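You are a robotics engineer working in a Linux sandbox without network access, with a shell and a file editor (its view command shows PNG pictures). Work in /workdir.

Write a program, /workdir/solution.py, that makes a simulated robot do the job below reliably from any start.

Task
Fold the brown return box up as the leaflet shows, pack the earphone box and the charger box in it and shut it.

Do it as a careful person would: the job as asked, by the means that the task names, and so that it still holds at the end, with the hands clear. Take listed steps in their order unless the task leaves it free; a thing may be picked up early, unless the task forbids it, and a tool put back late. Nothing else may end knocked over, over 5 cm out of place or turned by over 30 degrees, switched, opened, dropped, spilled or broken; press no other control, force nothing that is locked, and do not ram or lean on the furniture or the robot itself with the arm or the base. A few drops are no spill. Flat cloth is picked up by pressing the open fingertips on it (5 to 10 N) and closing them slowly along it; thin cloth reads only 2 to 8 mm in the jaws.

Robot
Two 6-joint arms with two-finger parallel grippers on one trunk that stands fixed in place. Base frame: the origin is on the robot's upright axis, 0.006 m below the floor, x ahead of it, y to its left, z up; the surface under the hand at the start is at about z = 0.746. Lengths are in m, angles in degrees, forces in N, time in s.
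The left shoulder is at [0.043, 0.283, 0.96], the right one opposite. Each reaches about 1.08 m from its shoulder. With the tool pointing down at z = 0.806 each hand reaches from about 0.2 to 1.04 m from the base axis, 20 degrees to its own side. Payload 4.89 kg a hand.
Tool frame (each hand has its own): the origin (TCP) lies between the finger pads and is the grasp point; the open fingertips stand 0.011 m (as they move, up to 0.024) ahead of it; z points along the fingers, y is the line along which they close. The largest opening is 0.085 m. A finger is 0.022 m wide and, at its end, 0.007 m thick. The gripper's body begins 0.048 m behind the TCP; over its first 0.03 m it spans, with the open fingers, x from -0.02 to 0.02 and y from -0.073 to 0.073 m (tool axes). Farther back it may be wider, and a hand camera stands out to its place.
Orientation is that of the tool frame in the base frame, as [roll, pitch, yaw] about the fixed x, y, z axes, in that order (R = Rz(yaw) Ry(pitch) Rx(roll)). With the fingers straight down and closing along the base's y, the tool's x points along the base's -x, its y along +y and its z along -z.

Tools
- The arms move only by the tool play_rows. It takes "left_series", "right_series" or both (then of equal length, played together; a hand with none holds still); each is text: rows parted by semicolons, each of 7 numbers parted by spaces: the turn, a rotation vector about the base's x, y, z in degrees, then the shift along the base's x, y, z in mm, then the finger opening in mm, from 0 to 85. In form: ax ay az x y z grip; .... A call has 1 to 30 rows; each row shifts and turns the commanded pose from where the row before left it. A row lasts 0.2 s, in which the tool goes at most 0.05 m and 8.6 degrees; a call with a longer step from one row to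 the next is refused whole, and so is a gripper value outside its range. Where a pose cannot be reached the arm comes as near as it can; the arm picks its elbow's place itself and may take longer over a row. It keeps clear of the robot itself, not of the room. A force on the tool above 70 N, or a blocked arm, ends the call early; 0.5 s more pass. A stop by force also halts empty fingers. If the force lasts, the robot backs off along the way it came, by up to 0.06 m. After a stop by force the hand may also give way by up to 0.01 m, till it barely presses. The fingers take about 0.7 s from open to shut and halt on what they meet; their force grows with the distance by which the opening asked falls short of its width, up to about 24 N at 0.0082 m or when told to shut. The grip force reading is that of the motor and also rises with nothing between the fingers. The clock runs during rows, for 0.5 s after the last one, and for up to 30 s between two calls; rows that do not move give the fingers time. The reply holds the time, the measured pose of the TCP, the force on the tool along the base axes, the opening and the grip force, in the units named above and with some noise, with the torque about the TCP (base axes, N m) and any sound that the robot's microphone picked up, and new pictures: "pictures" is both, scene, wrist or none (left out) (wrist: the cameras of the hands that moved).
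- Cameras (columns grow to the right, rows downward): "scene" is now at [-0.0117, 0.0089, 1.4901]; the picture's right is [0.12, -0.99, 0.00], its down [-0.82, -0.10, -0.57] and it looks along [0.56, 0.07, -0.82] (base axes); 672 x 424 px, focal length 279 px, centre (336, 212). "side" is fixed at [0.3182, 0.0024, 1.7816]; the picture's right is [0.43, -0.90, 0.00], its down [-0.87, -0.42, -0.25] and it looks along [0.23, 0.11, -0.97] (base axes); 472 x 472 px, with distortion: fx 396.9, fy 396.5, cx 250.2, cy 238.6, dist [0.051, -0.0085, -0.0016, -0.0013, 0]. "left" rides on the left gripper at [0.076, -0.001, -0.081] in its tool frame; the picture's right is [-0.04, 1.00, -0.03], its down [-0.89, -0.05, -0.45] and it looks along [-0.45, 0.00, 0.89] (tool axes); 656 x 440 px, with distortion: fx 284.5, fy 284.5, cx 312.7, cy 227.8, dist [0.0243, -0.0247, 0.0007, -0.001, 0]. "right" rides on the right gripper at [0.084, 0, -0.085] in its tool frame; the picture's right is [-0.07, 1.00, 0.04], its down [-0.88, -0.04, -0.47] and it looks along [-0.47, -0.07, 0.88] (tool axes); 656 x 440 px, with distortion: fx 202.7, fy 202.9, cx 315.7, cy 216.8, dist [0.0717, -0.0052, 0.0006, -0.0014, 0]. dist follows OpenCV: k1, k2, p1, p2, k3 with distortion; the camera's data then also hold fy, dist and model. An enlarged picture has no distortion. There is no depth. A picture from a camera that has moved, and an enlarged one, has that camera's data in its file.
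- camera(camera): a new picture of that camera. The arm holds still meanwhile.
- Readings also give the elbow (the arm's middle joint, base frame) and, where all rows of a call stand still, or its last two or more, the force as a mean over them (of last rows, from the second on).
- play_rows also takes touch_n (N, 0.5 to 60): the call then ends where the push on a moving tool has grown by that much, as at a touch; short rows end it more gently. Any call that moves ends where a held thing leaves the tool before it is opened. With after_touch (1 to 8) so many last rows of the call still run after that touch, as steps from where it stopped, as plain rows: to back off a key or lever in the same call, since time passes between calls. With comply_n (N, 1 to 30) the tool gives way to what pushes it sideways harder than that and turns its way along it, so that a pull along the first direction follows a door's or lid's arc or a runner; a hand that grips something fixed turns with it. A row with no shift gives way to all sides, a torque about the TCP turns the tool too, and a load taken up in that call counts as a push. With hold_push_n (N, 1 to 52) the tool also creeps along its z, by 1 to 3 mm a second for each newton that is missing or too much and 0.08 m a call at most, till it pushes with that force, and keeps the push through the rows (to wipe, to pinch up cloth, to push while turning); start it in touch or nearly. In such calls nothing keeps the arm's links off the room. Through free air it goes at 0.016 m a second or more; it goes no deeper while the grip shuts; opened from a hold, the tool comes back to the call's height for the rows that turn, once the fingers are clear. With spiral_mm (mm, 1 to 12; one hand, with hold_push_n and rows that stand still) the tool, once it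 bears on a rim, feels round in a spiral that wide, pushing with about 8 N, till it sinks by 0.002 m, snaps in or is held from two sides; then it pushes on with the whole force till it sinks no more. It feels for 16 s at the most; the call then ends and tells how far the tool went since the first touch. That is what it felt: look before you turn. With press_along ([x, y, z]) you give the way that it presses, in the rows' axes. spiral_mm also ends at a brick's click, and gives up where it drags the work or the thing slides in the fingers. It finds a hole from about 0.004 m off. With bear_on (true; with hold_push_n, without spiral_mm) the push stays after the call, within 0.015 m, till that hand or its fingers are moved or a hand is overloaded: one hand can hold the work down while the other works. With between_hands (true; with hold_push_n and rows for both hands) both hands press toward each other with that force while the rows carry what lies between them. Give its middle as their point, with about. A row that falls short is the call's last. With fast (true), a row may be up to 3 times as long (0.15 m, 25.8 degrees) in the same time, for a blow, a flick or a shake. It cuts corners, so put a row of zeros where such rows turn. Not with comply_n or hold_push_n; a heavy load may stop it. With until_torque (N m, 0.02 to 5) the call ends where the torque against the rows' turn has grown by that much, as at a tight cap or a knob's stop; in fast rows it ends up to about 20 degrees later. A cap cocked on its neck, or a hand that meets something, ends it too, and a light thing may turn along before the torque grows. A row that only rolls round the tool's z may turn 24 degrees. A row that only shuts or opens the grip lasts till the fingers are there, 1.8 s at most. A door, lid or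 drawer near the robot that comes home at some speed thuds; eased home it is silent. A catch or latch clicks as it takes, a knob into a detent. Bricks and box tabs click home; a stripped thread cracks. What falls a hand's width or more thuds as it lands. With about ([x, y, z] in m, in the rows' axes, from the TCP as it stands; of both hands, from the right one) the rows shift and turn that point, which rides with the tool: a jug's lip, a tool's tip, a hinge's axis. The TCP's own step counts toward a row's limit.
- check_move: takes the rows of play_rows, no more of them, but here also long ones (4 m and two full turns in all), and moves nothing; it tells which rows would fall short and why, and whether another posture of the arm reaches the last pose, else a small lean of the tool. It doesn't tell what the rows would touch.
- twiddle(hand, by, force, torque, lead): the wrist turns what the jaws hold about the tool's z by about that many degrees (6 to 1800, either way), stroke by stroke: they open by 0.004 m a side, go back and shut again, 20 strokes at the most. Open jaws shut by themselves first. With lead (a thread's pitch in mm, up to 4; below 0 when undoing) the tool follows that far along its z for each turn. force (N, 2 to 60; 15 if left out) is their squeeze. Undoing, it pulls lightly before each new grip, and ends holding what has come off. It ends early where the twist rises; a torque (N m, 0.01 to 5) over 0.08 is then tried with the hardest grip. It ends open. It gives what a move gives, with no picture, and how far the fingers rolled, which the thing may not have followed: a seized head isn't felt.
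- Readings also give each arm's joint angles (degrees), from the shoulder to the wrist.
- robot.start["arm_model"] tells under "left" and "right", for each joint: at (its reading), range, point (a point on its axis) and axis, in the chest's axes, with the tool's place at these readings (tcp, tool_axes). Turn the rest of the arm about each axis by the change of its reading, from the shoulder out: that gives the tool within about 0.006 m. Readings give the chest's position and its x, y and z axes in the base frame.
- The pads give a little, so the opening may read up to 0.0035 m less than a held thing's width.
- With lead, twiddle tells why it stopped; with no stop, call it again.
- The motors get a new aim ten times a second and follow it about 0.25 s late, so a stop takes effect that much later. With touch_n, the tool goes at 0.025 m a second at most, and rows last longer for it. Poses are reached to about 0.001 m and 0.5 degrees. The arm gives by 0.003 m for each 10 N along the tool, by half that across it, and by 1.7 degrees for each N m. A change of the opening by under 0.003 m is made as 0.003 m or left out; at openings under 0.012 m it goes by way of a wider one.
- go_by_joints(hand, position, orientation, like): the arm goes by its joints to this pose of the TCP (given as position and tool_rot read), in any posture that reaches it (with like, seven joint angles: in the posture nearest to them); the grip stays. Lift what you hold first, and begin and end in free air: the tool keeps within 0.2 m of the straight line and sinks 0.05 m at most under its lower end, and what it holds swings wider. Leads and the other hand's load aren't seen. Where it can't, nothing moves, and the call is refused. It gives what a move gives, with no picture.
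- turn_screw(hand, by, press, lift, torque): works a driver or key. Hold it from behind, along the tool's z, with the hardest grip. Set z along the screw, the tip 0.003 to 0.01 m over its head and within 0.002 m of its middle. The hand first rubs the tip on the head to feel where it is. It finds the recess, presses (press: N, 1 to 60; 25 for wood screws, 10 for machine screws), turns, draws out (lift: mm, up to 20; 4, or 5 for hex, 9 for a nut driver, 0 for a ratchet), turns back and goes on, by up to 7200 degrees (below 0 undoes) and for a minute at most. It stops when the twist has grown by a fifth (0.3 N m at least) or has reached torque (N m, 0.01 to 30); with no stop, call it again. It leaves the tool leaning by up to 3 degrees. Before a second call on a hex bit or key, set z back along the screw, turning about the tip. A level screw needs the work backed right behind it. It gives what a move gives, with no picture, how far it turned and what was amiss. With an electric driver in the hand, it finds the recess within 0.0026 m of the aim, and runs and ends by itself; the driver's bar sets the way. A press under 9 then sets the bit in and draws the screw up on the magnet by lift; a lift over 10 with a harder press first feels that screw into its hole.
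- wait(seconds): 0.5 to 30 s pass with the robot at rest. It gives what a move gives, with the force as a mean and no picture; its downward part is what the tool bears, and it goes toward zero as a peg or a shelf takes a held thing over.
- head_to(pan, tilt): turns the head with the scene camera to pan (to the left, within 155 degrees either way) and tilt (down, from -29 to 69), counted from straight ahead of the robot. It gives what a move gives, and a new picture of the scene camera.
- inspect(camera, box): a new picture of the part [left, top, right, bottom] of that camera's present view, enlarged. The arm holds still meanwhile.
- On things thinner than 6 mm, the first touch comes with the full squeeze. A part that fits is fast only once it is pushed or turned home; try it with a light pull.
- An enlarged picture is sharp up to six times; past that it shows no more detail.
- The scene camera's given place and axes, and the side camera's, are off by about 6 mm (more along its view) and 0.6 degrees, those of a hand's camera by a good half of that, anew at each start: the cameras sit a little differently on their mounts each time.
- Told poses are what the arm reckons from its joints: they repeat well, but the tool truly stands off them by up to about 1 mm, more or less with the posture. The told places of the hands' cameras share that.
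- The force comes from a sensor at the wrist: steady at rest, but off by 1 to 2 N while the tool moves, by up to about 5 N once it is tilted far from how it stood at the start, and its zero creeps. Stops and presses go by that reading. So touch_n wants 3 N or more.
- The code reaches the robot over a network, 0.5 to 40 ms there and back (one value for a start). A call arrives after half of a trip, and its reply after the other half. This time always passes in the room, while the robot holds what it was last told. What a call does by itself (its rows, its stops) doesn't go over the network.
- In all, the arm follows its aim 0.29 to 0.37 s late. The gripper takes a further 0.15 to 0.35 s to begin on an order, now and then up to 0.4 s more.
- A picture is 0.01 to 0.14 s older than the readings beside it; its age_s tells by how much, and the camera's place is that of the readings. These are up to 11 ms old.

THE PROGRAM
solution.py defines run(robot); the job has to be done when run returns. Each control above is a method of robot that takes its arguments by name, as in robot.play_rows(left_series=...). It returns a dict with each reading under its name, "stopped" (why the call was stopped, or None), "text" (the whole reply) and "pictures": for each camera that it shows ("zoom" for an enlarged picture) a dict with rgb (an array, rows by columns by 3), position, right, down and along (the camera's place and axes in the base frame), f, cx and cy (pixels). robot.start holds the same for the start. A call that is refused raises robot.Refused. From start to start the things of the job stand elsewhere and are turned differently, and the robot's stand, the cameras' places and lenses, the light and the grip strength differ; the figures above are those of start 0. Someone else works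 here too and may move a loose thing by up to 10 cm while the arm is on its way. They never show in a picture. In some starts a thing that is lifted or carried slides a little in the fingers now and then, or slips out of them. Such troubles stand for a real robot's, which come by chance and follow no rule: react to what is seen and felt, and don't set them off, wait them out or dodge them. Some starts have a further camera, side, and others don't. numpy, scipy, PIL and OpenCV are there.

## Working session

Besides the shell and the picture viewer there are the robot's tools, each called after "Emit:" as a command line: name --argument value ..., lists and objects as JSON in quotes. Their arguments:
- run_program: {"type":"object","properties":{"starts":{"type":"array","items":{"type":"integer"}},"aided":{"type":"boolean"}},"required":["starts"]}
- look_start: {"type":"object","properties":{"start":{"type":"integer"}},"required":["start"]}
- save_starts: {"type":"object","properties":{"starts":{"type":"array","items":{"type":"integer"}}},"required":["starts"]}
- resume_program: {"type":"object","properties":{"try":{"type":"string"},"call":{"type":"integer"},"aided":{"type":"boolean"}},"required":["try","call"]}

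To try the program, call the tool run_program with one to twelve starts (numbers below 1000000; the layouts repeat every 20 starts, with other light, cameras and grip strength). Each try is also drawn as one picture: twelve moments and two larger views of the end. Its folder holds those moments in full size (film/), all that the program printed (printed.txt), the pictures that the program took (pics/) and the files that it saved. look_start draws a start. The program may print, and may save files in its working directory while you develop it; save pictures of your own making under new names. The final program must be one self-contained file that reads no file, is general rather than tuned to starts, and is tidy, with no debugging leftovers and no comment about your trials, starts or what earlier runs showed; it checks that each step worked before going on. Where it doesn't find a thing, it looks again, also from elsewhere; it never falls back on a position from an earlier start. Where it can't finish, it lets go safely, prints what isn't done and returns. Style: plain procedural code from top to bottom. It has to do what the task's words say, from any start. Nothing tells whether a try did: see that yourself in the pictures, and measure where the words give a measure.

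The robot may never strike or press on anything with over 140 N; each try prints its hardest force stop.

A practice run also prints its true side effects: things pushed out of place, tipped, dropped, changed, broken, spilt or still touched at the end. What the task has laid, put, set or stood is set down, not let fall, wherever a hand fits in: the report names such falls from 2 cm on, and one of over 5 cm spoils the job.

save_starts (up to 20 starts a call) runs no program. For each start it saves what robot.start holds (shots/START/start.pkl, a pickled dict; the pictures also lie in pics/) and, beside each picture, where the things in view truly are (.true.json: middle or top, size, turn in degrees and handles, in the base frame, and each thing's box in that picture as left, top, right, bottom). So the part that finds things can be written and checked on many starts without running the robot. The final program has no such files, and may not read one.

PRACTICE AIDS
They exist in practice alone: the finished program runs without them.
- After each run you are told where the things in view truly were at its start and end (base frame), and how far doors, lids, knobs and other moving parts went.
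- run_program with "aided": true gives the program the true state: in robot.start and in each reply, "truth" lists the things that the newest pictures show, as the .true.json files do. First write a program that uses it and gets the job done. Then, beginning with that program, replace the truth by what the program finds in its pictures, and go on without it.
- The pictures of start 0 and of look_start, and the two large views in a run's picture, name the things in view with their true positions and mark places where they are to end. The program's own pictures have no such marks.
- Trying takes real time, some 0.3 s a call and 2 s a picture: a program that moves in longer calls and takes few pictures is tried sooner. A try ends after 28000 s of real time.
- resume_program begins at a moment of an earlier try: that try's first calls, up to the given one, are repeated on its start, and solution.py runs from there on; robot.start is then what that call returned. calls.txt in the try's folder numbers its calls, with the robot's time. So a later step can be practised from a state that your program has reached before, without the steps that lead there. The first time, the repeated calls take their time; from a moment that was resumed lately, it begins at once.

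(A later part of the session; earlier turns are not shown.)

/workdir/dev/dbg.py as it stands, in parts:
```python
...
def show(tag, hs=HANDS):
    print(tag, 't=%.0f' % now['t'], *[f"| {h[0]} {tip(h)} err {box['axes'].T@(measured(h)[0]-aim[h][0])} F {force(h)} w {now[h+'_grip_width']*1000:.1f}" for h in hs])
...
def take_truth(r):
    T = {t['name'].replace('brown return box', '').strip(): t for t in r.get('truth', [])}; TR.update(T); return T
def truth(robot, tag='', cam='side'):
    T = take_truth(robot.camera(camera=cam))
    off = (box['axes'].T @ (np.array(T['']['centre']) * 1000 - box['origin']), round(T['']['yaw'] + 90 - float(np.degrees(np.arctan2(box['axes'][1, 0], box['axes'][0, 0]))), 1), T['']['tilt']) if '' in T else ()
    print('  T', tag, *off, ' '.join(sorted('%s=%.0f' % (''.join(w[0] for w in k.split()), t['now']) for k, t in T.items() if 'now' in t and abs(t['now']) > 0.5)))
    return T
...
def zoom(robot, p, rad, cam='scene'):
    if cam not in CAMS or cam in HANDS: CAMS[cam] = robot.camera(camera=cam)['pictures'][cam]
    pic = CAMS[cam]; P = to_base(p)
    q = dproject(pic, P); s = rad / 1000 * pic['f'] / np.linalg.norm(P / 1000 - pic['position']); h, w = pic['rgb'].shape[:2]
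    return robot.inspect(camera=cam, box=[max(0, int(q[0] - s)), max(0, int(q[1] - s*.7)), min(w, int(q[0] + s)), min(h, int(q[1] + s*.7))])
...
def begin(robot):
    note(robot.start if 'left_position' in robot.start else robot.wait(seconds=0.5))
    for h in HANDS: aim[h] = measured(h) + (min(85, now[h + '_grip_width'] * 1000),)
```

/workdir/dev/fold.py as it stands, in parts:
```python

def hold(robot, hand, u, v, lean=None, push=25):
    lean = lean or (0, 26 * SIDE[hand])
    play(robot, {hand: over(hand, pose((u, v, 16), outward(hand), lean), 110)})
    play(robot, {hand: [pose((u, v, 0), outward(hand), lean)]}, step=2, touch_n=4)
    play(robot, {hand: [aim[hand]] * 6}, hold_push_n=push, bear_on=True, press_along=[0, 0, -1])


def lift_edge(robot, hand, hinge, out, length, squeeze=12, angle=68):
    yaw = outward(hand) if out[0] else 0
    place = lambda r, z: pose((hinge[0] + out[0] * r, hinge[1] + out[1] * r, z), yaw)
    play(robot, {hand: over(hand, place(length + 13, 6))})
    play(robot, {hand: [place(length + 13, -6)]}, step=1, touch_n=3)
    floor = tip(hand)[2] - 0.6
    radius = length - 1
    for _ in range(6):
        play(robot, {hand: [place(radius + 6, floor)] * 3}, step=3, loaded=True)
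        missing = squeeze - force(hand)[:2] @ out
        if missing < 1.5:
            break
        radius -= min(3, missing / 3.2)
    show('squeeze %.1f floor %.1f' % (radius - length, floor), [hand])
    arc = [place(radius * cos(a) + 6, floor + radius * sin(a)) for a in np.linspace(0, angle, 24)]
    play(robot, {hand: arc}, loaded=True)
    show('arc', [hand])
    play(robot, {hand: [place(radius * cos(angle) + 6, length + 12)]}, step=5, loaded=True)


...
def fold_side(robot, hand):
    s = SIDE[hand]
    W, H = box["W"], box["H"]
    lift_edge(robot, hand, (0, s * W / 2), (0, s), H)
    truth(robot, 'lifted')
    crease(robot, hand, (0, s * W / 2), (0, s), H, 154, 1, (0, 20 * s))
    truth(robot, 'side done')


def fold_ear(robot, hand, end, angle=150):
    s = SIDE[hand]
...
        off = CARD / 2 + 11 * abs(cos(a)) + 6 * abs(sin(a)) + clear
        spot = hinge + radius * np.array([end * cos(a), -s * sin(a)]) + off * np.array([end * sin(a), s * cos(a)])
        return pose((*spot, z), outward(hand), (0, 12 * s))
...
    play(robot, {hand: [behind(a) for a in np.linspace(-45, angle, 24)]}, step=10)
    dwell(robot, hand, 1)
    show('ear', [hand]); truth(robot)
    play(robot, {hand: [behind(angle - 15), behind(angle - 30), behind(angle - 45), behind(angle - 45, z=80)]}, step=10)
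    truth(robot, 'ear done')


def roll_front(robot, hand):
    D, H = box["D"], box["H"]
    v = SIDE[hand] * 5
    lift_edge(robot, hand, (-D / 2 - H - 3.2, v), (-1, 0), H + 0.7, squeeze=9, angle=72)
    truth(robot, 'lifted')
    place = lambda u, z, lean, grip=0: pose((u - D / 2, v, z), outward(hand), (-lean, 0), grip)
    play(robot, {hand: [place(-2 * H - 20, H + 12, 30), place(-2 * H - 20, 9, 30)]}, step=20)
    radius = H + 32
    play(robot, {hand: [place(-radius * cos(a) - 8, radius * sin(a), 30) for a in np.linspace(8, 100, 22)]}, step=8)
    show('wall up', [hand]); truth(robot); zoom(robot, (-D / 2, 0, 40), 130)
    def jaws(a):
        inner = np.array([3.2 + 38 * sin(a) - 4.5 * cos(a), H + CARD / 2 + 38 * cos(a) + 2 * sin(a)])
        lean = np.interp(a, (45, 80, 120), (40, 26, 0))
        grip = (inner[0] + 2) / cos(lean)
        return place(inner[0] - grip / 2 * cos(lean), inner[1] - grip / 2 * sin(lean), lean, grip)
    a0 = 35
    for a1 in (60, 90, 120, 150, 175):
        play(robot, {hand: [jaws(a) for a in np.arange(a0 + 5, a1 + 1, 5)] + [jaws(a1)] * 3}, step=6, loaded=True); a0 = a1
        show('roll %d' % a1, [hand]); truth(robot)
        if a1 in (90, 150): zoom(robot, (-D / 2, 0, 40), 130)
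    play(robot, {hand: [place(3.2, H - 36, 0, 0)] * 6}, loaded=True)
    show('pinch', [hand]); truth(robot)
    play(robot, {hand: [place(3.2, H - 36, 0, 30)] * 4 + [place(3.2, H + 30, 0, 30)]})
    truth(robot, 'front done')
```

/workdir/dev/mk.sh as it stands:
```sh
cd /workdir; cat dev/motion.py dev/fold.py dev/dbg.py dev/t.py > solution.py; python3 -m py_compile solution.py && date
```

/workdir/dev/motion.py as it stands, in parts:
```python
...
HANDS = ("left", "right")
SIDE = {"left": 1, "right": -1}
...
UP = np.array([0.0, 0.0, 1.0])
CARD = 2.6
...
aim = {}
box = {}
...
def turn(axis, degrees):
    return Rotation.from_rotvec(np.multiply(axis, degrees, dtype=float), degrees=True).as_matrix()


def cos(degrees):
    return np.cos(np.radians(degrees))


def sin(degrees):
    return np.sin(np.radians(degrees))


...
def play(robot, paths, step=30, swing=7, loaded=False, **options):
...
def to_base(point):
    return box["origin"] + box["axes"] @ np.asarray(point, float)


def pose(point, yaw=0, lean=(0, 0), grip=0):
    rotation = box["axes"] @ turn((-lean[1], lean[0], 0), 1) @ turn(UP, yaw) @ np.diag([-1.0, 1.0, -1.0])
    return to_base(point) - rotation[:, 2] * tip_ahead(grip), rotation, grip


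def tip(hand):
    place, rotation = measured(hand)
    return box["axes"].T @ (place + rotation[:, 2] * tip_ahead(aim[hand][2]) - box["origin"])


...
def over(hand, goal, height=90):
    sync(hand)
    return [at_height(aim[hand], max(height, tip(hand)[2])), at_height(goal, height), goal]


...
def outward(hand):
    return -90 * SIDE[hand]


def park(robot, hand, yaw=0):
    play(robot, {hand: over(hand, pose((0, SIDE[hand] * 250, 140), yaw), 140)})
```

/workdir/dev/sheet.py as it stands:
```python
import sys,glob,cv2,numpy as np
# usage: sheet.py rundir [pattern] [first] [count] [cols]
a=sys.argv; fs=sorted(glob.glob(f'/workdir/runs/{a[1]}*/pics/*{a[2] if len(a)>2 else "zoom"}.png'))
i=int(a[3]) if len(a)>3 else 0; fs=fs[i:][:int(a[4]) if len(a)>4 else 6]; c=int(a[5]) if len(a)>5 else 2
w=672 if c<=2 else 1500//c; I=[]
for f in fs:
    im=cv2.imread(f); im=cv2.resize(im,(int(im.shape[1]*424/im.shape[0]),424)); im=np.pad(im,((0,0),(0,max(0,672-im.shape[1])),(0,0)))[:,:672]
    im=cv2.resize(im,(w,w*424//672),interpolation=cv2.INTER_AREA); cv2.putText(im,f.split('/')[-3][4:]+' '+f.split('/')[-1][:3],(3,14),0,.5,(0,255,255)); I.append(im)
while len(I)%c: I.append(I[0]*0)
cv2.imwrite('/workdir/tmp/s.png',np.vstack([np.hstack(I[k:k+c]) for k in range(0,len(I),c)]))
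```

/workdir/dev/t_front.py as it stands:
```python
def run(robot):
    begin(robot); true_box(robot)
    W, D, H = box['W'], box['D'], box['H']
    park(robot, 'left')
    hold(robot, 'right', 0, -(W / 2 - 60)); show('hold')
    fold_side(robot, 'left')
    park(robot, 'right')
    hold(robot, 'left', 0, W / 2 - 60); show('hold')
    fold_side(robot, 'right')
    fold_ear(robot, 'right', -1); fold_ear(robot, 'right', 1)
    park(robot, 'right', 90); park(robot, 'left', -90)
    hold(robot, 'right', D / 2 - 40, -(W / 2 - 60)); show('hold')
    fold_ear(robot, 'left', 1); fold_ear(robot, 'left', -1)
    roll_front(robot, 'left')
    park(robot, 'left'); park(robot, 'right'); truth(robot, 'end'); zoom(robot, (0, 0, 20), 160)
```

```bash
cd /workdir && cat runs/014_start7/log.txt | cut -c1-220; python3 dev/sheet.py 014 zoom 0 4 2; tail -45 runs/014_start7/calls.txt | cut -c1-90
```

```text
{'origin': [466.0, -11.0, 736.6], 'axes': [[0.9978, -0.0662, 0.0], [0.0662, 0.9978, 0.0], [0.0, 0.0, 1.0]], 'W': 161.0, 'D': 139.0, 'H': 51.489}
hold t=10 | l [ -0.6 249.6 140.3] err [-0.6 -0.5  0.3] F [0.5 0.2 0.1] w 0.0 | r [  0.4 -20.7   6.5] err [ 0.   0.  -0.7] F [-5.9 -1.4 27. ] w 0.0
squeeze -6.0 floor -0.7 t=21 | l [  0.8 135.8  -0.3] err [0.8 3.6 0.4] F [ 1.1 12.   3. ] w 0.0
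arc t=26 | l [  0.8 106.3  44.6] err [0.7 2.6 3.2] F [-0.2  9.7 11.1] w 0.0
  T lifted [ 0.9 -2.1  1.4] 0.2 0 ls=29
crease t=36 | l [ 0.2 47.2 23.4] err [0.3 1.3 3.1] F [-1.6  8.6  8.7] w 0.0
  T  [ 0.8 -3.1  1.4] 0.2 0 lbe=-28 lfe=-28 ls=147
  T side done [ 0.8 -3.1  1.4] 0.2 0 lbe=-11 lfe=-11 ls=80
hold t=52 | l [ 0.6 20.5  7.2] err [ 0.1  0.3 -0.6] F [-5.4  2.4 25.5] w 0.0 | r [  -2.2 -247.   131. ] err [-2.3  2.7 -9. ] F [ 0.3 -0.1 -0.4] w 0.0
squeeze -2.1 floor -1.1 t=60 | r [   1.2 -139.4   -0.5] err [ 1.2 -3.3  0.6] F [  1.1 -11.    1.9] w 0.0
arc t=65 | r [   1.1 -106.9   46.7] err [ 1.1 -1.8  2. ] F [ 0.4 -5.9  4.7] w 0.0
  T lifted [ 1.9 -2.1  1.4] 0.2 0 lbe=-11 lfe=-11 ls=80 rs=32
crease t=74 | r [ -0.1 -48.3  22.5] err [-0.1 -2.5  2.2] F [-2.3 -9.2  6.7] w 0.0
  T  [ 1.9 -2.1  1.4] 0.2 0 lbe=-11 lfe=-11 ls=80 rbe=-40 rfe=-41 rs=150
  T side done [ 1.9 -2.1  1.4] 0.2 0 lbe=-11 lfe=-11 ls=80 rbe=-17 rfe=-17 rs=81
ear t=89 | r [-37.  -49.   27.5] err [-0.1  0.5  0.5] F [0.2 0.3 0.1] w 0.0
  T  [ 1.9 -2.1  1.4] 0.2 0 lbe=-11 lfe=-11 ls=80 rbe=-17 rfe=142 rs=76
  T ear done [ 1.9 -2.1  1.4] 0.2 0 lbe=-11 lfe=-11 ls=80 rbe=-17 rfe=77 rs=75
ear t=101 | r [ 37.2 -48.6  26.6] err [ 0.4  0.9 -0.4] F [ 1.  -0.1  0.2] w 0.0
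  T  [ 1.9 -2.1  1.4] 0.2 0 lbe=-11 lfe=-11 ls=80 rbe=144 rfe=77 rs=76
  T ear done [ 1.8 -3.1  1.4] 0.2 0 lbe=-11 lfe=-11 ls=80 rbe=78 rfe=77 rs=75
hold t=117 | l [ -2.  249.6 130.9] err [-1.8 -0.5 -9.1] F [ 0.3 -0.4  0. ] w 0.0 | r [ 29.7 -20.9   6.6] err [ 0.3  0.1 -0.6] F [-5.2 -1.4 26.1] w 0.0
ear t=126 | l [37.2 50.  27.3] err [0.4 0.5 0.3] F [ 0.8 -0.2  0.8] w 0.0
  T  [ 2.9 -2.2  1.4] 0.2 0 lbe=149 lfe=-11 ls=74 rbe=78 rfe=77 rs=75
  T ear done [ 2.9 -2.2  1.4] 0.2 0 lbe=81 lfe=-11 ls=73 rbe=78 rfe=77 rs=75
ear t=139 | l [-36.7  48.9  26.8] err [-0.1 -0.7 -0.2] F [-0.2 -0.4  0.2] w 0.0
  T  [ 2.9 -2.2  1.4] 0.2 0 lbe=81 lfe=144 ls=75 rbe=78 rfe=77 rs=75
  T ear done [ 2.9 -2.2  1.4] 0.2 0 lbe=81 lfe=78 ls=73 rbe=78 rfe=77 rs=75
squeeze -8.0 floor -0.7 t=153 | l [-176.6    5.2   -0. ] err [-2.1  0.3  0.7] F [-8.6  2.1  4.2] w 0.0
arc t=158 | l [-146.4    5.5   44.8] err [-2.4  0.6  3.5] F [-9.5  6.2 12.3] w 0.0
  T lifted [ 5.9 -2.4  1.4] 0.2 0 iw=20 lbe=81 lfe=78 ls=73 rbe=78 rfe=77 rs=75 wt=6
wall up t=168 | l [-63.6   5.1  83.4] err [-0.6  0.   1.2] F [-1.8  0.2  3.8] w 0.0
  T  [ 5.9 -2.4  1.4] 0.2 0 fw=60 iw=52 lbe=81 lfe=78 ls=73 rbe=78 rfe=79 rs=75 wt=21
roll 60 t=170 | l [-55.9   5.1  64.5] err [-2.3  0.1  3. ] F [-4.5  0.1  9. ] w 42.3
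  T  [ 5.9 -2.4  1.4] 0.2 0 fw=78 iw=54 lbe=81 lfe=86 ls=73 rbe=78 rfe=86 rs=75 wt=20
roll 90 t=173 | l [-48.9   4.8  56.4] err [ 0.5 -0.2  9.1] F [-1.3  4.4 20.7] w 47.6
  T  [ 5.9 -2.4  1.4] 0.2 0 fw=85 iw=76 lbe=81 lfe=94 ls=74 rbe=78 rfe=91 rs=75 wt=11
roll 120 t=175 | l [-44.9   4.5  48.1] err [ 5.7 -0.5 12.5] F [ 9.8  4.  25.6] w 43.2
  T  [ 5.9 -2.4  1.4] 0.2 0 fw=91 iw=90 lbe=81 lfe=105 ls=83 rbe=78 rfe=94 rs=80 wt=14
roll 150 t=178 | l [-49.2   4.   35.2] err [ 7.7 -1.  14.3] F [14.   4.7 29.8] w 34.0
  T  [ 4.9 -2.3  1.4] 0.2 0 fw=89 iw=110 lbe=81 lfe=90 ls=83 rbe=78 rfe=89 rs=82 wt=17
roll 175 t=180 | l [-56.2   3.6  25.8] err [ 8.2 -1.4 10.7] F [19.8  0.6 20.2] w 26.4
  T  [ 1.8 -3.1  1.4] 1.2 0 fw=89 iw=115 lbe=81 lfe=90 ls=85 rbe=78 rfe=89 rs=85 wt=31
pinch t=182 | l [-64.9   3.8  18.4] err [ 1.4 -1.2  2.9] F [ 4.  -1.3  6. ] w 10.0
  T  [ 0.9 -2.1  1.4] 1.2 0 fw=91 iw=124 lbe=81 lfe=90 ls=87 rbe=78 rfe=90 rs=87 wt=54
  T front done [ 0.9 -2.1  1.4] 1.2 0 fw=51 iw=68 lbe=81 lfe=79 ls=80 rbe=78 rfe=80 rs=82 wt=25
  T end [ 1.8 -3.1  1.4] 1.2 0 fw=51 iw=68 lbe=81 lfe=79 ls=80 rbe=78 rfe=80 rs=81 wt=25
57 126.5 s play_rows
58 126.5 s camera
59 129.3 s play_rows
60 129.3 s camera
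61 131.7 s play_rows
62 137.1 s play_rows
63 138.7 s play_rows
64 138.7 s camera
65 141.5 s play_rows
66 141.5 s camera
67 143.9 s play_rows
68 146.3 s play_rows
69 147.9 s play_rows
70 149.1 s play_rows
71 150.3 s play_rows
72 151.5 s play_rows
73 152.7 s play_rows
74 158.1 s play_rows
75 159.7 s play_rows
76 159.7 s camera
77 161.9 s play_rows
78 167.7 s play_rows
79 167.7 s camera
80 167.7 s camera
81 167.7 s inspect
82 170.3 s play_rows
83 170.3 s camera
84 172.7 s play_rows
85 172.7 s camera
86 172.7 s inspect
87 175.1 s play_rows
88 175.1 s camera
89 177.5 s play_rows
90 177.5 s camera
91 177.5 s inspect
92 179.9 s play_rows
93 179.9 s camera
94 181.8 s play_rows
95 181.9 s camera
96 183.9 s play_rows
97 183.9 s camera
98 187.9 s play_rows
99 192.4 s play_rows
100 192.4 s camera
101 192.5 s inspect
```

View /workdir/tmp/s.png

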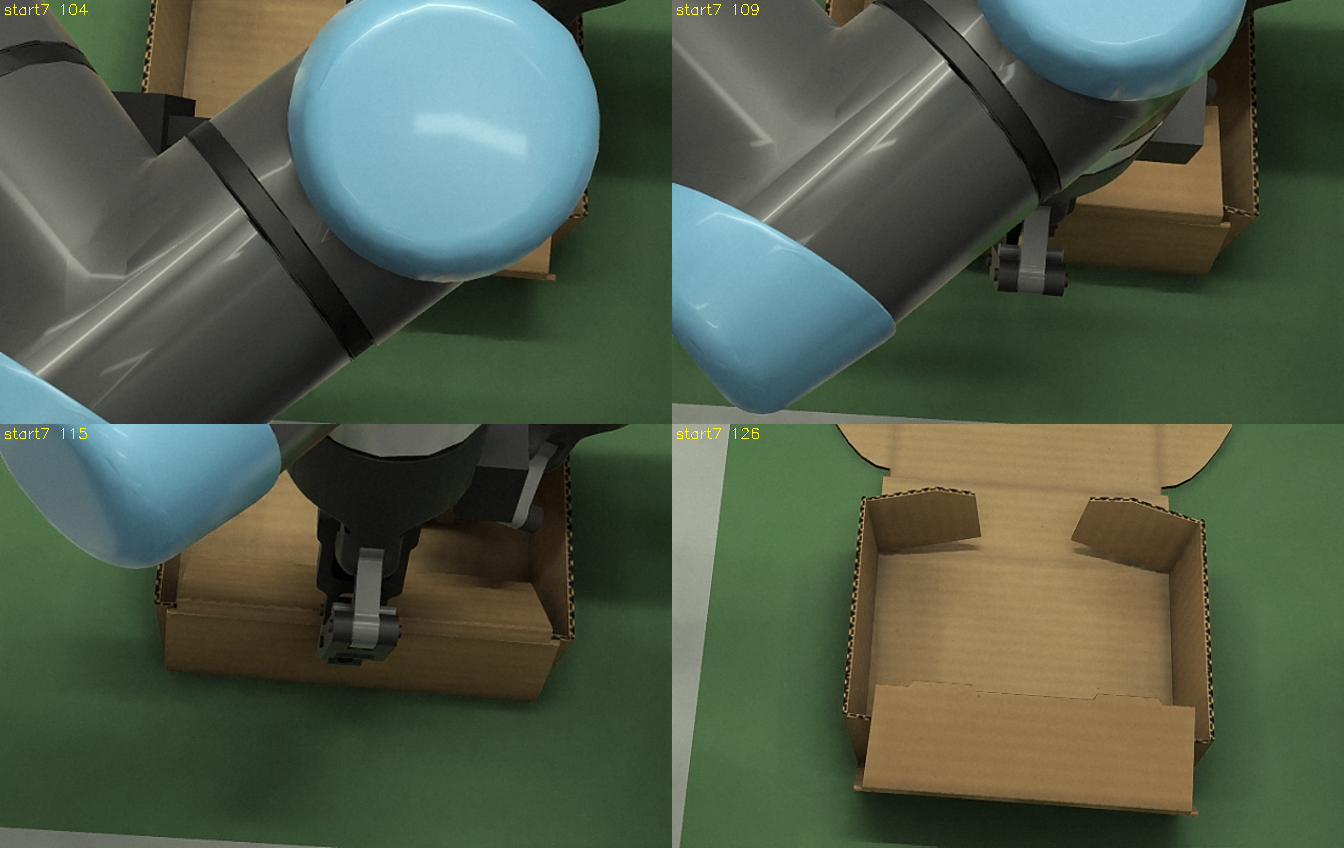

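```bash
cd /workdir && sed -n 25,45p runs/014_start7/calls.txt; cat >> dev/dbg.py <<'E'
BOXES = {7: ([466.0, -11.0, 736.6], 3.8, 161, 139, 51.5)}
def resume_box(robot, s):
    o, a, W, D, H = BOXES[s]
    box.update(origin=np.array(o, float), axes=turn(UP, a), W=W, D=D, H=H)
    for h in HANDS:
        if aim[h][2] < 3: aim[h] = aim[h][:2] + (0,)
def retrack(robot):
    T = take_truth(robot.camera(camera='side'))
    if '' in T: box['origin'][:2] = np.array(T['']['centre'][:2]) * 1000
E
cat > dev/t.py <<'E'
def run(robot):
    begin(robot); resume_box(robot, 7); retrack(robot)
    W, D, H = box['W'], box['D'], box['H']
    hand = 'right'; end = -1; s = -1
    hinge = np.array([end * (box["D"] / 2 - 3.3), s * (box["W"] / 2 + 2)])
    def behind(a, radius=42, z=27, clear=0):
        off = CARD / 2 + 11 * abs(cos(a)) + 6 * abs(sin(a)) + clear
        spot = hinge + radius * np.array([end * cos(a), -s * sin(a)]) + off * np.array([end * sin(a), s * cos(a)])
        return pose((*spot, z), outward(hand), (0, 12 * s))
    truth(robot, 'before')
    play(robot, {hand: over(hand, behind(-45, clear=6), 80)}); truth(robot, 'down')
    a0 = -45
    for a1 in (-10, 15, 40, 65, 90, 105, 120, 135, 150, 135, 120, 105, 90, 75, 60):
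        play(robot, {hand: [behind(a) for a in np.linspace(a0, a1, 6)] + [behind(a1)] * 4}, step=10); a0 = a1
        show('a %d' % a1, [hand]); truth(robot)
    play(robot, {hand: [behind(60, z=80)]}); truth(robot, 'up')
E
sh dev/mk.sh
```

```text
25 54.4 s play_rows
26 56.8 s play_rows
27 58.4 s play_rows
28 59.6 s play_rows
29 65.0 s play_rows
30 66.4 s play_rows
31 66.4 s camera
32 68.2 s play_rows
33 72.8 s play_rows
34 74.3 s play_rows
35 74.3 s camera
36 78.0 s play_rows
37 78.0 s camera
38 81.9 s play_rows
39 87.3 s play_rows
40 88.9 s play_rows
41 88.9 s camera
42 91.7 s play_rows
43 91.7 s camera
44 94.1 s play_rows
45 99.5 s play_rows
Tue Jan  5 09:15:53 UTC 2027
```

Emit:
resume_program --try "runs/014_start7" --call 37 --aided true

```text
start 7: the program ran to its end; ended at 122 s after 36 calls; force stops 0; side effects: return box is still touched; picture: runs/015_start7/film.png
truly, at the start (base frame, m): brown return box middle [0.466, -0.011, 0.738], turned -86.0 degrees; earphone box middle [0.401, 0.253, 0.745], turned -80.0 degrees; brown return box inside top [0.468, -0.011, 0.739], turned -86.0 degrees; charger box middle [0.525, -0.25, 0.745], turned 172.0 degrees; brown return box left back ear middle [0.553, 0.101, 0.738], turned to 0.0 degrees (shut 90.0, open 0.0); brown return box left lid wing middle [0.647, 0.096, 0.738], turned to 0.0 degrees (shut 90.0, open 0.0); brown return box left side middle [0.459, 0.095, 0.738], turned to -0.0 degrees (shut 90.0, open 0.0); brown return box back wall middle [0.561, -0.005, 0.738], turned to -0.0 degrees (shut 90.0, open 0.0); brown return box lid middle [0.651, 0.001, 0.738], turned to 0.0 degrees (shut 90.0, open 0.0); brown return box left front ear middle [0.365, 0.089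, 0.738], turned to -0.0 degrees (shut 90.0, open 0.0); brown return box right back ear middle [0.567, -0.111, 0.738], turned to 0.0 degrees (shut 90.0, open 0.0); brown return box right side middle [0.473, -0.117, 0.738], turned to -0.0 degrees (shut 90.0, open 0.0); brown return box lid flap middle [0.736, 0.007, 0.738], turned to 0.0 degrees (shut 90.0, open 0.0); leaflet middle [0.884, 0.293, 0.869], turned -77.0 degrees; brown return box right lid wing middle [0.66, -0.094, 0.738], turned to 0.0 degrees (shut 90.0, open 0.0); brown return box right front ear middle [0.379, -0.124, 0.738], turned to -0.0 degrees (shut 90.0, open 0.0)
truly, at the end (base frame, m): brown return box middle [0.469, -0.014, 0.738], turned -86.0 degrees; earphone box middle [0.401, 0.253, 0.745], turned -80.0 degrees; brown return box inside top [0.47, -0.014, 0.739], turned -86.0 degrees; charger box middle [0.525, -0.25, 0.745], turned 172.0 degrees; brown return box left side middle [0.463, 0.072, 0.763], turned to 79.6 degrees (shut 90.0, open 0.0); brown return box right front ear middle [0.402, -0.08, 0.769], turned to 81.5 degrees (shut 90.0, open 0.0); brown return box front wall middle [0.374, -0.02, 0.738], turned to -0.0 degrees (shut 90.0, open 0.0); brown return box back wall middle [0.564, -0.007, 0.738], turned to 0.0 degrees (shut 90.0, open 0.0); brown return box left front ear middle [0.369, 0.07, 0.762], turned to -10.7 degrees (shut 90.0, open 0.0); brown return box left back ear middle [0.557, 0.083, 0.762], turned to -10.7 degrees (shut 90.0, open 0.0); brown return box wall top middle [0.345, -0.022, 0.738], turned to 0.0 degrees (shut 90.0, open 0.0); brown return box right side middle [0.474, -0.101, 0.762], turned to 74.4 degrees (shut 90.0, open 0.0); brown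 return box inner wall middle [0.317, -0.024, 0.738], turned to -0.0 degrees (shut 90.0, open 0.0); brown return box right back ear middle [0.568, -0.103, 0.76], turned to -16.8 degrees (shut 90.0, open 0.0); brown return box lid middle [0.653, -0.002, 0.738], turned to -0.0 degrees (shut 90.0, open 0.0); brown return box left lid wing middle [0.65, 0.094, 0.738], turned to 0.0 degrees (shut 90.0, open 0.0)
truly, parts that move: brown return box left back ear turns from 90 (shut) to 0 (open) degrees: 0 at the start, -27.9 to 0 on the way, -10.7 at the end; brown return box left lid wing turns from 90 (shut) to 0 (open) degrees: 0 at the start, 0 to 0 on the way, 0 at the end; brown return box left side turns from 90 (shut) to 0 (open) degrees: -0 at the start, -0 to 147 on the way, 79.6 at the end; brown return box back wall turns from 90 (shut) to 0 (open) degrees: -0 at the start, -0 to -0 on the way, 0 at the end; brown return box lid turns from 90 (shut) to 0 (open) degrees: 0 at the start, 0 to 0 on the way, -0 at the end; brown return box left front ear turns from 90 (shut) to 0 (open) degrees: -0 at the start, -28 to -0 on the way, -10.7 at the end; brown return box right back ear turns from 90 (shut) to 0 (open) degrees: 0 at the start, -40.3 to 0 on the way, -16.8 at the end; brown return box right side turns from 90 (shut) to 0 (open) degrees: -0 at the start, -0 to 150 on the way, 74.4 at the end
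```

```bash
cd /workdir && cat > dev/log.sh <<'E'
cd /workdir; n=${1:-$(ls runs | tail -1 | cut -c1-3)}; for d in runs/${n}_*; do echo == $d; cut -c1-${2:-200} $d/log.txt; done
E
sh dev/log.sh
```

```text
== runs/015_start7
   TEXT taken
  T before [0.  0.  1.4] 0.2 0 lbe=-11 lfe=-11 ls=80 rbe=-17 rfe=-17 rs=81
  T down [0.  0.  1.4] 0.2 0 lbe=-11 lfe=-11 ls=80 rbe=-17 rfe=-17 rs=81
a -10 t=84 | r [-105.4 -102.6   27.1] err [-0.1  0.2  0.1] F [ 0.4 -0.8 -0.2] w 0.0
  T  [0.  0.  1.4] 0.2 0 lbe=-11 lfe=-11 ls=80 rbe=-17 rfe=-6 rs=81
a 15 t=87 | r [-110.8  -85.    27.1] err [-0.5 -0.3  0.1] F [ 0.3 -1.1  0.1] w 0.0
  T  [0.  0.  1.4] 0.2 0 lbe=-11 lfe=-11 ls=80 rbe=-17 rfe=18 rs=82
a 40 t=90 | r [-106.5  -65.5   26.8] err [ 0.6  0.3 -0.2] F [-0.2 -1.4 -0.1] w 0.0
  T  [0.  0.  1.4] 0.2 0 lbe=-11 lfe=-11 ls=80 rbe=-17 rfe=39 rs=90
a 65 t=92 | r [-94.6 -49.   27.1] err [-0.3  0.1  0.1] F [-0.6 -0.8 -0.3] w 0.0
  T  [0.  0.  1.4] 0.2 0 lbe=-11 lfe=-11 ls=80 rbe=-17 rfe=68 rs=92
a 90 t=95 | r [-73.3 -41.2  27. ] err [ 0.2 -0.7  0. ] F [-0.5 -0.3 -0.1] w 0.0
  T  [0.  0.  1.4] 0.2 0 lbe=-11 lfe=-11 ls=80 rbe=-17 rfe=104 rs=92
a 105 t=97 | r [-65.3 -39.   27.4] err [-0.4  0.5  0.4] F [-0.5 -0.3  0.2] w 0.0
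  T  [0.  0.  1.4] 0.2 0 lbe=-11 lfe=-11 ls=80 rbe=-17 rfe=116 rs=89
a 120 t=100 | r [-55.8 -39.7  27. ] err [-0.2  0.3  0. ] F [-0.4 -0.2  0.2] w 0.0
  T  [0.  0.  1.4] 0.2 0 lbe=-11 lfe=-11 ls=80 rbe=-17 rfe=125 rs=83
a 135 t=103 | r [-45.  -43.6  26.5] err [ 1.1 -0.1 -0.5] F [-0.2 -0.1 -0.3] w 0.0
  T  [0.  0.  1.4] 0.2 0 lbe=-11 lfe=-11 ls=80 rbe=-17 rfe=135 rs=78
a 150 t=105 | r [-37.5 -49.4  27.2] err [-0.9 -0.   0.2] F [ 0.1  0.4 -0.2] w 0.0
  T  [-0.1 -1.   1.4] 0.2 0 lbe=-11 lfe=-11 ls=80 rbe=-17 rfe=144 rs=74
a 135 t=108 | r [-45.5 -43.5  26.3] err [ 0.3 -0.  -0.7] F [ 0.1 -0.1 -0.4] w 0.0
  T  [ 0.9 -1.1  1.4] 0.2 0 lbe=-11 lfe=-11 ls=80 rbe=-17 rfe=133 rs=74
a 120 t=110 | r [-55.7 -40.3  27.3] err [ 0.1 -0.   0.3] F [ 0.4 -0.3 -0.2] w 0.0
  T  [ 0.9 -1.1  1.4] 0.2 0 lbe=-11 lfe=-11 ls=80 rbe=-17 rfe=121 rs=74
a 105 t=113 | r [-65.2 -39.6  27.5] err [-0.2 -0.3  0.5] F [ 0.1 -0.7 -0.1] w 0.0
  T  [ 0.9 -1.1  1.4] 0.2 0 lbe=-11 lfe=-11 ls=80 rbe=-17 rfe=110 rs=74
a 90 t=116 | r [-73.2 -39.9  26. ] err [ 0.2  0.5 -1. ] F [ 0.4 -0.  -0.2] w 0.0
  T  [ 0.9 -1.1  1.4] 0.2 0 lbe=-11 lfe=-11 ls=80 rbe=-17 rfe=100 rs=74
a 75 t=118 | r [-86.8 -45.3  27.8] err [-0.2 -0.8  0.8] F [ 0.7 -0.2 -0.6] w 0.0
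  T  [ 0.9 -1.1  1.4] 0.2 0 lbe=-11 lfe=-11 ls=80 rbe=-17 rfe=82 rs=74
a 60 t=121 | r [-97.6 -51.9  26.8] err [ 0.1  0.4 -0.2] F [ 0.8 -0.5  0. ] w 0.0
  T  [ 0.9 -1.1  1.4] 0.2 0 lbe=-11 lfe=-11 ls=80 rbe=-17 rfe=82 rs=74
  T up [ 0.9 -1.1  1.4] 0.2 0 lbe=-11 lfe=-11 ls=80 rbe=-17 rfe=82 rs=74
```

```bash
cd /workdir
python3 - <<'E'
s=open('dev/fold.py').read()
a=s.index('def hold('); b=s.index('def lift_edge')
s=s[:a]+'''def hold(robot, hand, u, v, lean=None, push=30):
    lean = lean or (0, 26 * SIDE[hand])
    play(robot, {hand: over(hand, pose((u, v, 16), outward(hand), lean), 110)})
    play(robot, {hand: [pose((u, v, 0), outward(hand), lean)]}, step=2, touch_n=4)
    box["pin"] = hand, tip(hand)
    relief = (aim[hand][0] - (0.07 * push, 0, 0),) + aim[hand][1:]
    play(robot, {hand: [aim[hand]] + [relief] * 5}, step=0.7, hold_push_n=push, bear_on=True, press_along=[0, 0, -1])


def follow():
    hand, spot = box["pin"]
    box["origin"] = to_base((tip(hand) - spot) * (1, 1, 0))


'''+s[b:]
s=s.replace("H, 154, 1, (0, 20 * s))","H, 159, 1, (0, 20 * s))")
s=s.replace("    truth(robot, 'lifted')","    follow()\n    truth(robot, 'lifted')").replace("    truth(robot, 'side done')","    follow()\n    truth(robot, 'side done')")
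s=s.replace("behind(-45, clear=6)","behind(-50, clear=6)").replace("np.linspace(-45,","np.linspace(-50,")
a=s.index('def roll_front')
s=s[:a]+'''def straighten_side(robot, hand):
    s = SIDE[hand]
    place = lambda v: pose((0, s * (box["W"] / 2 + v), box["H"] - 12), 0, (0, 20 * s))
    play(robot, {hand: over(hand, place(32), 80)})
    play(robot, {hand: [place(7), place(7), place(22)]}, step=5)


'''+s[a:]
a=s.index('    def jaws(a)')
s=s[:a]+'''    def jaws(a):
        hinge = np.array([np.interp(a, (120, 180), (2, 5.3)), H + np.interp(a, (120, 180), (7.5, 5))])
        inner = hinge + (38 * sin(a) - 2 * cos(a), 38 * cos(a) + 2 * sin(a))
        lean = np.interp(a, (45, 80, 120), (40, 26, 0))
        grip = (inner[0] + 2) / cos(lean)
        return place(inner[0] - grip / 2 * cos(lean), inner[1] - grip / 2 * sin(lean), lean, grip)
    a0 = 35
    for a1 in (60, 90, 120, 150, 175):
        play(robot, {hand: [jaws(a) for a in np.arange(a0 + 5, a1 + 1, 5)] + [jaws(a1)] * 3}, step=6, loaded=True); a0 = a1
        show('roll %d' % a1, [hand]); truth(robot)
    play(robot, {hand: [place(3.2, H - 33, 0, 0)] * 6}, loaded=True)
    show('pinch', [hand]); truth(robot)
    for k in range(1, 5):
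        play(robot, {hand: [place(3.2, H - 33 - 4 * k, 0, 0)] * 3}, step=1.5, loaded=True)
        show('down', [hand]); truth(robot)
    play(robot, {hand: [place(3.2, H - 36, 0, 30)] * 4 + [place(3.2, H + 30, 0, 30)]})
    truth(robot, 'front done')
'''
open('dev/fold.py','w').write(s)
s=open('dev/t_front.py').read()
s=s.replace("fold_ear(robot, 'right', 1)\n","fold_ear(robot, 'right', 1); straighten_side(robot, 'right')\n").replace("fold_ear(robot, 'left', -1)\n","fold_ear(robot, 'left', -1); straighten_side(robot, 'left'); follow()\n")
open('dev/t_front.py','w').write(s)
E
cp dev/t_front.py dev/t.py; sh dev/mk.sh
```

```text
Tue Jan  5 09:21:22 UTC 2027
```

Emit:
run_program --starts '[7]' --aided true

```text
start 7: the program ran to its end; ended at 216 s after 110 calls; force stops 1, the hardest at 118 N; side effects: none; picture: runs/016_start7/film.png
truly, at the start (base frame, m): brown return box middle [0.466, -0.011, 0.738], turned -86.0 degrees; earphone box middle [0.401, 0.253, 0.745], turned -80.0 degrees; brown return box inside top [0.468, -0.011, 0.739], turned -86.0 degrees; charger box middle [0.525, -0.25, 0.745], turned 172.0 degrees; brown return box left back ear middle [0.553, 0.101, 0.738], turned to 0.0 degrees (shut 90.0, open 0.0); brown return box left lid wing middle [0.647, 0.096, 0.738], turned to 0.0 degrees (shut 90.0, open 0.0); brown return box left side middle [0.459, 0.095, 0.738], turned to -0.0 degrees (shut 90.0, open 0.0); brown return box back wall middle [0.561, -0.005, 0.738], turned to -0.0 degrees (shut 90.0, open 0.0); brown return box lid middle [0.651, 0.001, 0.738], turned to 0.0 degrees (shut 90.0, open 0.0); brown return box left front ear middle [0.365, 0.089, 0.738], turned to -0.0 degrees (shut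 90.0, open 0.0); brown return box right back ear middle [0.567, -0.111, 0.738], turned to 0.0 degrees (shut 90.0, open 0.0); brown return box right side middle [0.473, -0.117, 0.738], turned to -0.0 degrees (shut 90.0, open 0.0); brown return box lid flap middle [0.736, 0.007, 0.738], turned to 0.0 degrees (shut 90.0, open 0.0); leaflet middle [0.884, 0.293, 0.869], turned -77.0 degrees; brown return box right lid wing middle [0.66, -0.094, 0.738], turned to 0.0 degrees (shut 90.0, open 0.0); brown return box right front ear middle [0.379, -0.124, 0.738], turned to -0.0 degrees (shut 90.0, open 0.0)
truly, at the end (base frame, m): brown return box middle [0.457, -0.012, 0.738], turned -84.0 degrees; earphone box middle [0.401, 0.253, 0.745], turned -80.0 degrees; brown return box inside top [0.459, -0.012, 0.739], turned -84.0 degrees; charger box middle [0.525, -0.25, 0.745], turned 172.0 degrees; brown return box right side middle [0.466, -0.095, 0.763], turned to 82.8 degrees (shut 90.0, open 0.0); brown return box left side middle [0.448, 0.071, 0.763], turned to 83.3 degrees (shut 90.0, open 0.0); brown return box right front ear middle [0.393, -0.076, 0.766], turned to 81.2 degrees (shut 90.0, open 0.0); brown return box left back ear middle [0.522, 0.051, 0.766], turned to 80.5 degrees (shut 90.0, open 0.0); brown return box right back ear middle [0.536, -0.06, 0.766], turned to 76.1 degrees (shut 90.0, open 0.0); brown return box left front ear middle [0.381, 0.037, 0.766], turned to 81.5 degrees (shut 90.0, open 0.0); brown return box left lid wing middle [0.634, 0.103, 0.738], turned to 0.0 degrees (shut 90.0, open 0.0); brown return box inner wall middle [0.381, -0.02, 0.792], turned to 54.8 degrees (shut 90.0, open 0.0); brown return box right lid wing middle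 [0.655, -0.086, 0.738], turned to 0.0 degrees (shut 90.0, open 0.0); brown return box wall top middle [0.357, -0.023, 0.78], turned to 54.0 degrees (shut 90.0, open 0.0); brown return box front wall middle [0.372, -0.021, 0.757], turned to 50.2 degrees (shut 90.0, open 0.0); brown return box back wall middle [0.552, -0.002, 0.738], turned to -0.0 degrees (shut 90.0, open 0.0)
truly, parts that move: brown return box left back ear turns from 90 (shut) to 0 (open) degrees: 0 at the start, -56.9 to 148.1 on the way, 80.5 at the end; brown return box left lid wing turns from 90 (shut) to 0 (open) degrees: 0 at the start, 0 to 0 on the way, 0 at the end; brown return box left side turns from 90 (shut) to 0 (open) degrees: -0 at the start, -0 to 154.5 on the way, 83.3 at the end; brown return box back wall turns from 90 (shut) to 0 (open) degrees: -0 at the start, -0 to 0.1 on the way, -0 at the end; brown return box lid turns from 90 (shut) to 0 (open) degrees: 0 at the start, -0.1 to 0 on the way, -0 at the end; brown return box left front ear turns from 90 (shut) to 0 (open) degrees: -0 at the start, -57.3 to 145.4 on the way, 81.5 at the end; brown return box right back ear turns from 90 (shut) to 0 (open) degrees: 0 at the start, -53.8 to 145.8 on the way, 76.1 at the end; brown return box right side turns from 90 (shut) to 0 (open) degrees: -0 at the start, -0 to 153.6 on the way, 82.8 at the end
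```

```bash
cd /workdir && sh dev/log.sh
```

```text
== runs/016_start7
{'origin': [466.0, -11.0, 736.6], 'axes': [[0.9978, -0.0662, 0.0], [0.0662, 0.9978, 0.0], [0.0, 0.0, 1.0]], 'W': 161.0, 'D': 139.0, 'H': 51.489}
hold t=11 | l [ -0.1 249.8 140.2] err [-0.2 -0.2  0.2] F [ 0.4 -0.   0.1] w 0.0 | r [ -0.3 -20.3   6.5] err [ 1.8 -0.1 -0.8] F [-1.  -0.4 30.9] w 0.0
squeeze -4.6 floor -0.6 t=21 | l [  0.5 136.6  -0.1] err [0.6 3.1 0.5] F [-1.1 12.3  3.2] w 0.0
arc t=26 | l [  0.2 105.9  45.6] err [0.3 1.9 2.7] F [-0.8  8.   8.9] w 0.0
  T lifted [-0.2 -0.1  1.4] 0.2 0 ls=30
crease t=37 | l [ 0.5 45.1 19.8] err [0.6 1.  3. ] F [-2.   7.8  5.7] w 0.0
  T  [-0.3 -1.1  1.4] 0.2 0 lbe=-57 lfe=-57 ls=154
  T side done [-0.2 -0.2  1.4] 0.2 0 lbe=-26 lfe=-26 ls=79
hold t=54 | l [ 0.6 20.5  7. ] err [ 2.1 -0.  -0.7] F [-0.8  2.8 30.1] w 0.0 | r [  -1.5 -247.7  129.8] err [ -1.5   2.1 -10.2] F [ 0.7 -0.  -0.6] w 0.0
squeeze -4.9 floor -1.0 t=64 | r [   0.3 -137.1   -0.6] err [ 0.3 -3.8  0.4] F [  1.  -12.6   2.1] w 0.0
arc t=69 | r [   0.3 -107.2   45.1] err [ 0.4 -3.2  2.9] F [-2.3 -8.4  8.3] w 0.0
  T lifted [-0.2 -0.8  1.4] 0.2 0 lbe=-26 lfe=-26 ls=79 rs=30
crease t=79 | r [  0.5 -45.5  19.8] err [ 0.5 -1.4  3.1] F [-1.2 -5.6  7.7] w 0.0
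  T  [-0.1  0.2  1.4] 0.2 0 lbe=-26 lfe=-26 ls=79 rbe=-54 rfe=-54 rs=154
  T side done [ 0.3 -0.5  1.4] 0.2 0 lbe=-26 lfe=-26 ls=79 rbe=-24 rfe=-24 rs=79
ear t=93 | r [-36.8 -49.5  26.7] err [ 0.1  0.  -0.3] F [-0.4  0.3  0.2] w 0.0
  T  [ 0.3 -0.5  1.4] 0.2 0 lbe=-26 lfe=-26 ls=79 rbe=-24 rfe=146 rs=78
  T ear done [ 0.3 -0.5  1.4] 0.2 0 lbe=-26 lfe=-26 ls=79 rbe=-24 rfe=80 rs=78
ear t=106 | r [ 36.4 -49.7  27. ] err [-0.3 -0.2  0. ] F [ 1.1  0.5 -0.2] w 0.0
  T  [ 0.3 -0.5  1.4] 0.2 0 lbe=-26 lfe=-26 ls=79 rbe=146 rfe=80 rs=77
  T ear done [ 0.2 -1.5  1.4] 0.2 0 lbe=-26 lfe=-26 ls=79 rbe=79 rfe=80 rs=75
hold t=130 | l [ -2.9 250.2 128.5] err [ -2.7   0.  -11.5] F [ 0.4 -0.   0.2] w 0.0 | r [ 29.2 -20.8   6.8] err [ 2.1 -0.  -0.6] F [-0.6 -2.9 30.4] w 0.0
ear t=140 | l [36.8 49.7 27.7] err [0.1 0.3 0.7] F [ 0.6 -0.3  0.4] w 0.0
  T  [ 0.3 -0.5  1.4] 0.2 0 lbe=148 lfe=-26 ls=79 rbe=79 rfe=80 rs=83
  T ear done [ 0.3 -0.5  1.4] 0.2 0 lbe=81 lfe=-26 ls=79 rbe=79 rfe=80 rs=83
ear t=152 | l [-36.9  49.3  26.5] err [-0.1 -0.2 -0.5] F [-0.5 -0.2  0.3] w 0.0
  T  [ 0.3 -0.5  1.4] 0.2 0 lbe=81 lfe=145 ls=77 rbe=79 rfe=80 rs=83
  T ear done [ 0.3 -0.5  1.4] 0.2 0 lbe=81 lfe=79 ls=75 rbe=79 rfe=80 rs=83
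squeeze -4.2 floor -0.9 t=171 | l [-180.4    5.1   -0.1] err [-2.1  0.2  0.8] F [-8.  -0.5  3.6] w 0.0
arc t=177 | l [-146.     5.3   47.7] err [-0.8  0.2  2.9] F [-5.8  4.1  9.1] w 0.0
  T lifted [-0.3 -0.7  1.4] 0.2 0 iw=22 lbe=81 lfe=79 ls=84 rbe=79 rfe=80 rs=83 wt=6
wall up t=186 | l [-62.6   4.6  83.2] err [ 0.5 -0.3  1.1] F [-1.2 -1.5  3.5] w 0.0
  T  [-0.3 -0.7  1.4] 0.2 0 fw=73 iw=42 lbe=81 lfe=85 ls=80 rbe=79 rfe=85 rs=80 wt=18
roll 60 t=189 | l [-56.3   5.2  72.3] err [-2.9  0.4  4.6] F [-6.6  1.6 14.2] w 42.8
  T  [-0.3 -0.7  1.4] 0.2 0 fw=81 iw=45 lbe=81 lfe=87 ls=79 rbe=79 rfe=87 rs=79 wt=20
roll 90 t=192 | l [-53.4   4.6  59.3] err [-2.8 -0.3  5.8] F [-9.8  2.2 15.9] w 47.3
  T  [ 0.7 -0.7  1.4] -0.8 0 fw=84 iw=48 lbe=81 lfe=88 ls=79 rbe=79 rfe=88 rs=79 wt=36
roll 120 t=194 | l [-52.6   4.8  50.8] err [-0.1 -0.1  9. ] F [-5.6  4.2 22.5] w 42.0
  T  [ 0.7 -0.7  1.4] -0.8 0 fw=91 iw=65 lbe=81 lfe=95 ls=82 rbe=79 rfe=95 rs=82 wt=38
roll 150 t=196 | l [-52.2   4.6  39.2] err [ 5.5 -0.3 13.4] F [ 8.9  5.1 29.2] w 29.6
  T  [ 0.7 -0.7  1.4] -0.8 0 fw=88 iw=100 lbe=81 lfe=89 ls=83 rbe=79 rfe=89 rs=83 wt=33
   STOPPED stopped in row 7 (left hand): the held thing left the tool; the commanded pose is now the measured one
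roll 175 t=198 | l [-54.8   3.5  38.6] err [0. 0. 0.] F [1.7 0.5 3.4] w 24.0
  T  [-2.3 -0.5  1.4] 0.2 0 fw=88 iw=99 lbe=81 lfe=89 ls=84 rbe=79 rfe=89 rs=84 wt=35
pinch t=200 | l [-55.7   3.2  36.2] err [10.3 -1.4 17.7] F [23.1  3.1 40.8] w 24.0
  T  [-3.3 -0.5  1.4] 0.2 0 fw=88 iw=95 lbe=81 lfe=89 ls=85 rbe=79 rfe=89 rs=85 wt=46
down t=202 | l [-54.9   3.3  33.6] err [11.1 -1.2 19.1] F [23.9  4.5 46.6] w 24.0
  T  [-3.3 -0.5  1.4] 0.2 0 fw=87 iw=72 lbe=81 lfe=89 ls=88 rbe=79 rfe=89 rs=88 wt=70
down t=203 | l [-54.2   3.1  31.9] err [11.9 -1.5 21.4] F [26.2  5.3 50.3] w 24.0
  T  [-3.3 -0.5  1.4] 1.2 0 fw=88 iw=64 lbe=81 lfe=89 ls=89 rbe=79 rfe=89 rs=89 wt=84
down t=205 | l [-54.3   2.7  29.7] err [11.9 -1.9 23.2] F [26.6  6.3 56.1] w 24.0
  T  [-4.3 -0.4  1.4] 1.2 0 fw=89 iw=60 lbe=81 lfe=90 ls=90 rbe=79 rfe=90 rs=90 wt=97
down t=207 | l [-54.3   2.5  29.4] err [12.  -2.  26.9] F [22.3  8.4 64.5] w 24.0
  T  [-4.3 -0.4  1.4] 1.2 0 fw=89 iw=61 lbe=81 lfe=90 ls=90 rbe=79 rfe=90 rs=90 wt=98
   STOPPED stopped in row 2 (left hand): the force on the tool passed its limit at 118 N (the readings are from after the stop); the commanded pose is now the measured one
  T front done [-9.2  0.9  1.4] 2.2 0 fw=89 iw=68 lbe=81 lfe=90 ls=90 rbe=79 rfe=90 rs=90 wt=91
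  T end [-10.3  -0.    1.4] 2.2 0 fw=50 iw=55 lbe=80 lfe=82 ls=83 rbe=76 rfe=81 rs=83 wt=54
```

```bash
cd /workdir && grep -n " 17[0-9]\.\| 18[0-9]\." runs/016_start7/calls.txt | head; python3 - <<'E'
s=open('dev/fold.py').read()
a=s.index('def roll_front')
s=s[:a]+'''def lift_front(robot, hand):
    D, H = box["D"], box["H"]
    lift_edge(robot, hand, (-D / 2 - H - 3.2, 0), (-1, 0), H + 0.7, squeeze=9, angle=72)
    follow()
    truth(robot, 'lifted')


def roll_front(robot, hand):
    D, H = box["D"], box["H"]
    def place(u, z, lean, grip=0):
        return pose((u - grip / 2 * cos(lean) - D / 2, 0, z - grip / 2 * sin(lean)), outward(hand), (-lean, 0), grip)
    def jaws(a, front):
        hinge = np.array([np.interp(a, (120, 180), (2, 5.3)), H + np.interp(a, (120, 180), (7.5, 5))])
        u, z = hinge + (36 * sin(a) - 2 * cos(a), 36 * cos(a) + 2 * sin(a))
        lean = np.interp(a, (60, 130), (25, 0))
        return place(u, z, lean, min(80, (u - front) / cos(lean)))
    play(robot, {hand: [place(-2 * H - 20, H + 12, 30), place(-2 * H - 20, 9, 30)]}, step=20)
    radius = H + 32
    play(robot, {hand: [place(-radius * cos(a) - 8, radius * sin(a), 30) for a in np.linspace(8, 100, 22)]}, step=8)
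    show('wall up', [hand]); truth(robot)
    play(robot, {hand: [place(7, radius, 25, g) for g in np.linspace(0, 70, 10)] + [place(7, radius, 25, 70)] * 2})
    show('open', [hand]); truth(robot)
    play(robot, {hand: [jaws(a, -25) for a in np.linspace(55, 115, 12)] + [jaws(115, -25)] * 2}, step=6)
    show('level', [hand]); truth(robot)
    play(robot, {hand: [jaws(115, f) for f in np.linspace(-25, -2, 6)] + [jaws(115, -2)] * 2}, step=6)
    show('front', [hand]); truth(robot)
    a0 = 115
    for a1 in (135, 155, 175):
        play(robot, {hand: [jaws(a, -2) for a in np.arange(a0 + 5, a1 + 1, 5)] + [jaws(a1, -2)] * 3}, step=6, loaded=True); a0 = a1
        show('roll %d' % a1, [hand]); truth(robot)
    play(robot, {hand: [place(3.2, H - 31, 0, 0)] * 6}, loaded=True)
    show('pinch', [hand]); truth(robot)
    for k in range(1, 5):
        play(robot, {hand: [place(3.2, H - 31 - 3 * k, 0, 0)] * 3}, step=1.5, loaded=True)
        show('down', [hand]); truth(robot)
    play(robot, {hand: [place(3.2, H - 36, 0, 0)] * 3 + [place(3.2 + 15, H - 36, 0, 30)] * 4 + [place(3.2 + 15, H + 30, 0, 30)]}, loaded=True)
    truth(robot, 'front done')
'''
open('dev/fold.py','w').write(s)
s=open('dev/t_front.py').read()
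s=s.replace("    roll_front(","    lift_front(robot, 'left'); roll_front(")
open('dev/t_front.py','w').write(s)
E
cat > dev/t.py <<'E'
def run(robot):
    begin(robot); resume_box(robot, 7); retrack(robot)
    box['pin'] = 'right', tip('right')
    roll_front(robot, 'left')
    park(robot, 'left'); park(robot, 'right'); truth(robot, 'end'); zoom(robot, (0, 0, 20), 160)
E
sh dev/mk.sh
```

```text
75:75 170.2 s play_rows
76:76 171.4 s play_rows
77:77 176.8 s play_rows
78:78 178.2 s play_rows
79:79 178.2 s camera
80:80 180.4 s play_rows
81:81 186.2 s play_rows
82:82 186.2 s camera
83:83 186.2 s camera
84:84 186.2 s inspect
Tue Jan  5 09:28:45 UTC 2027
```

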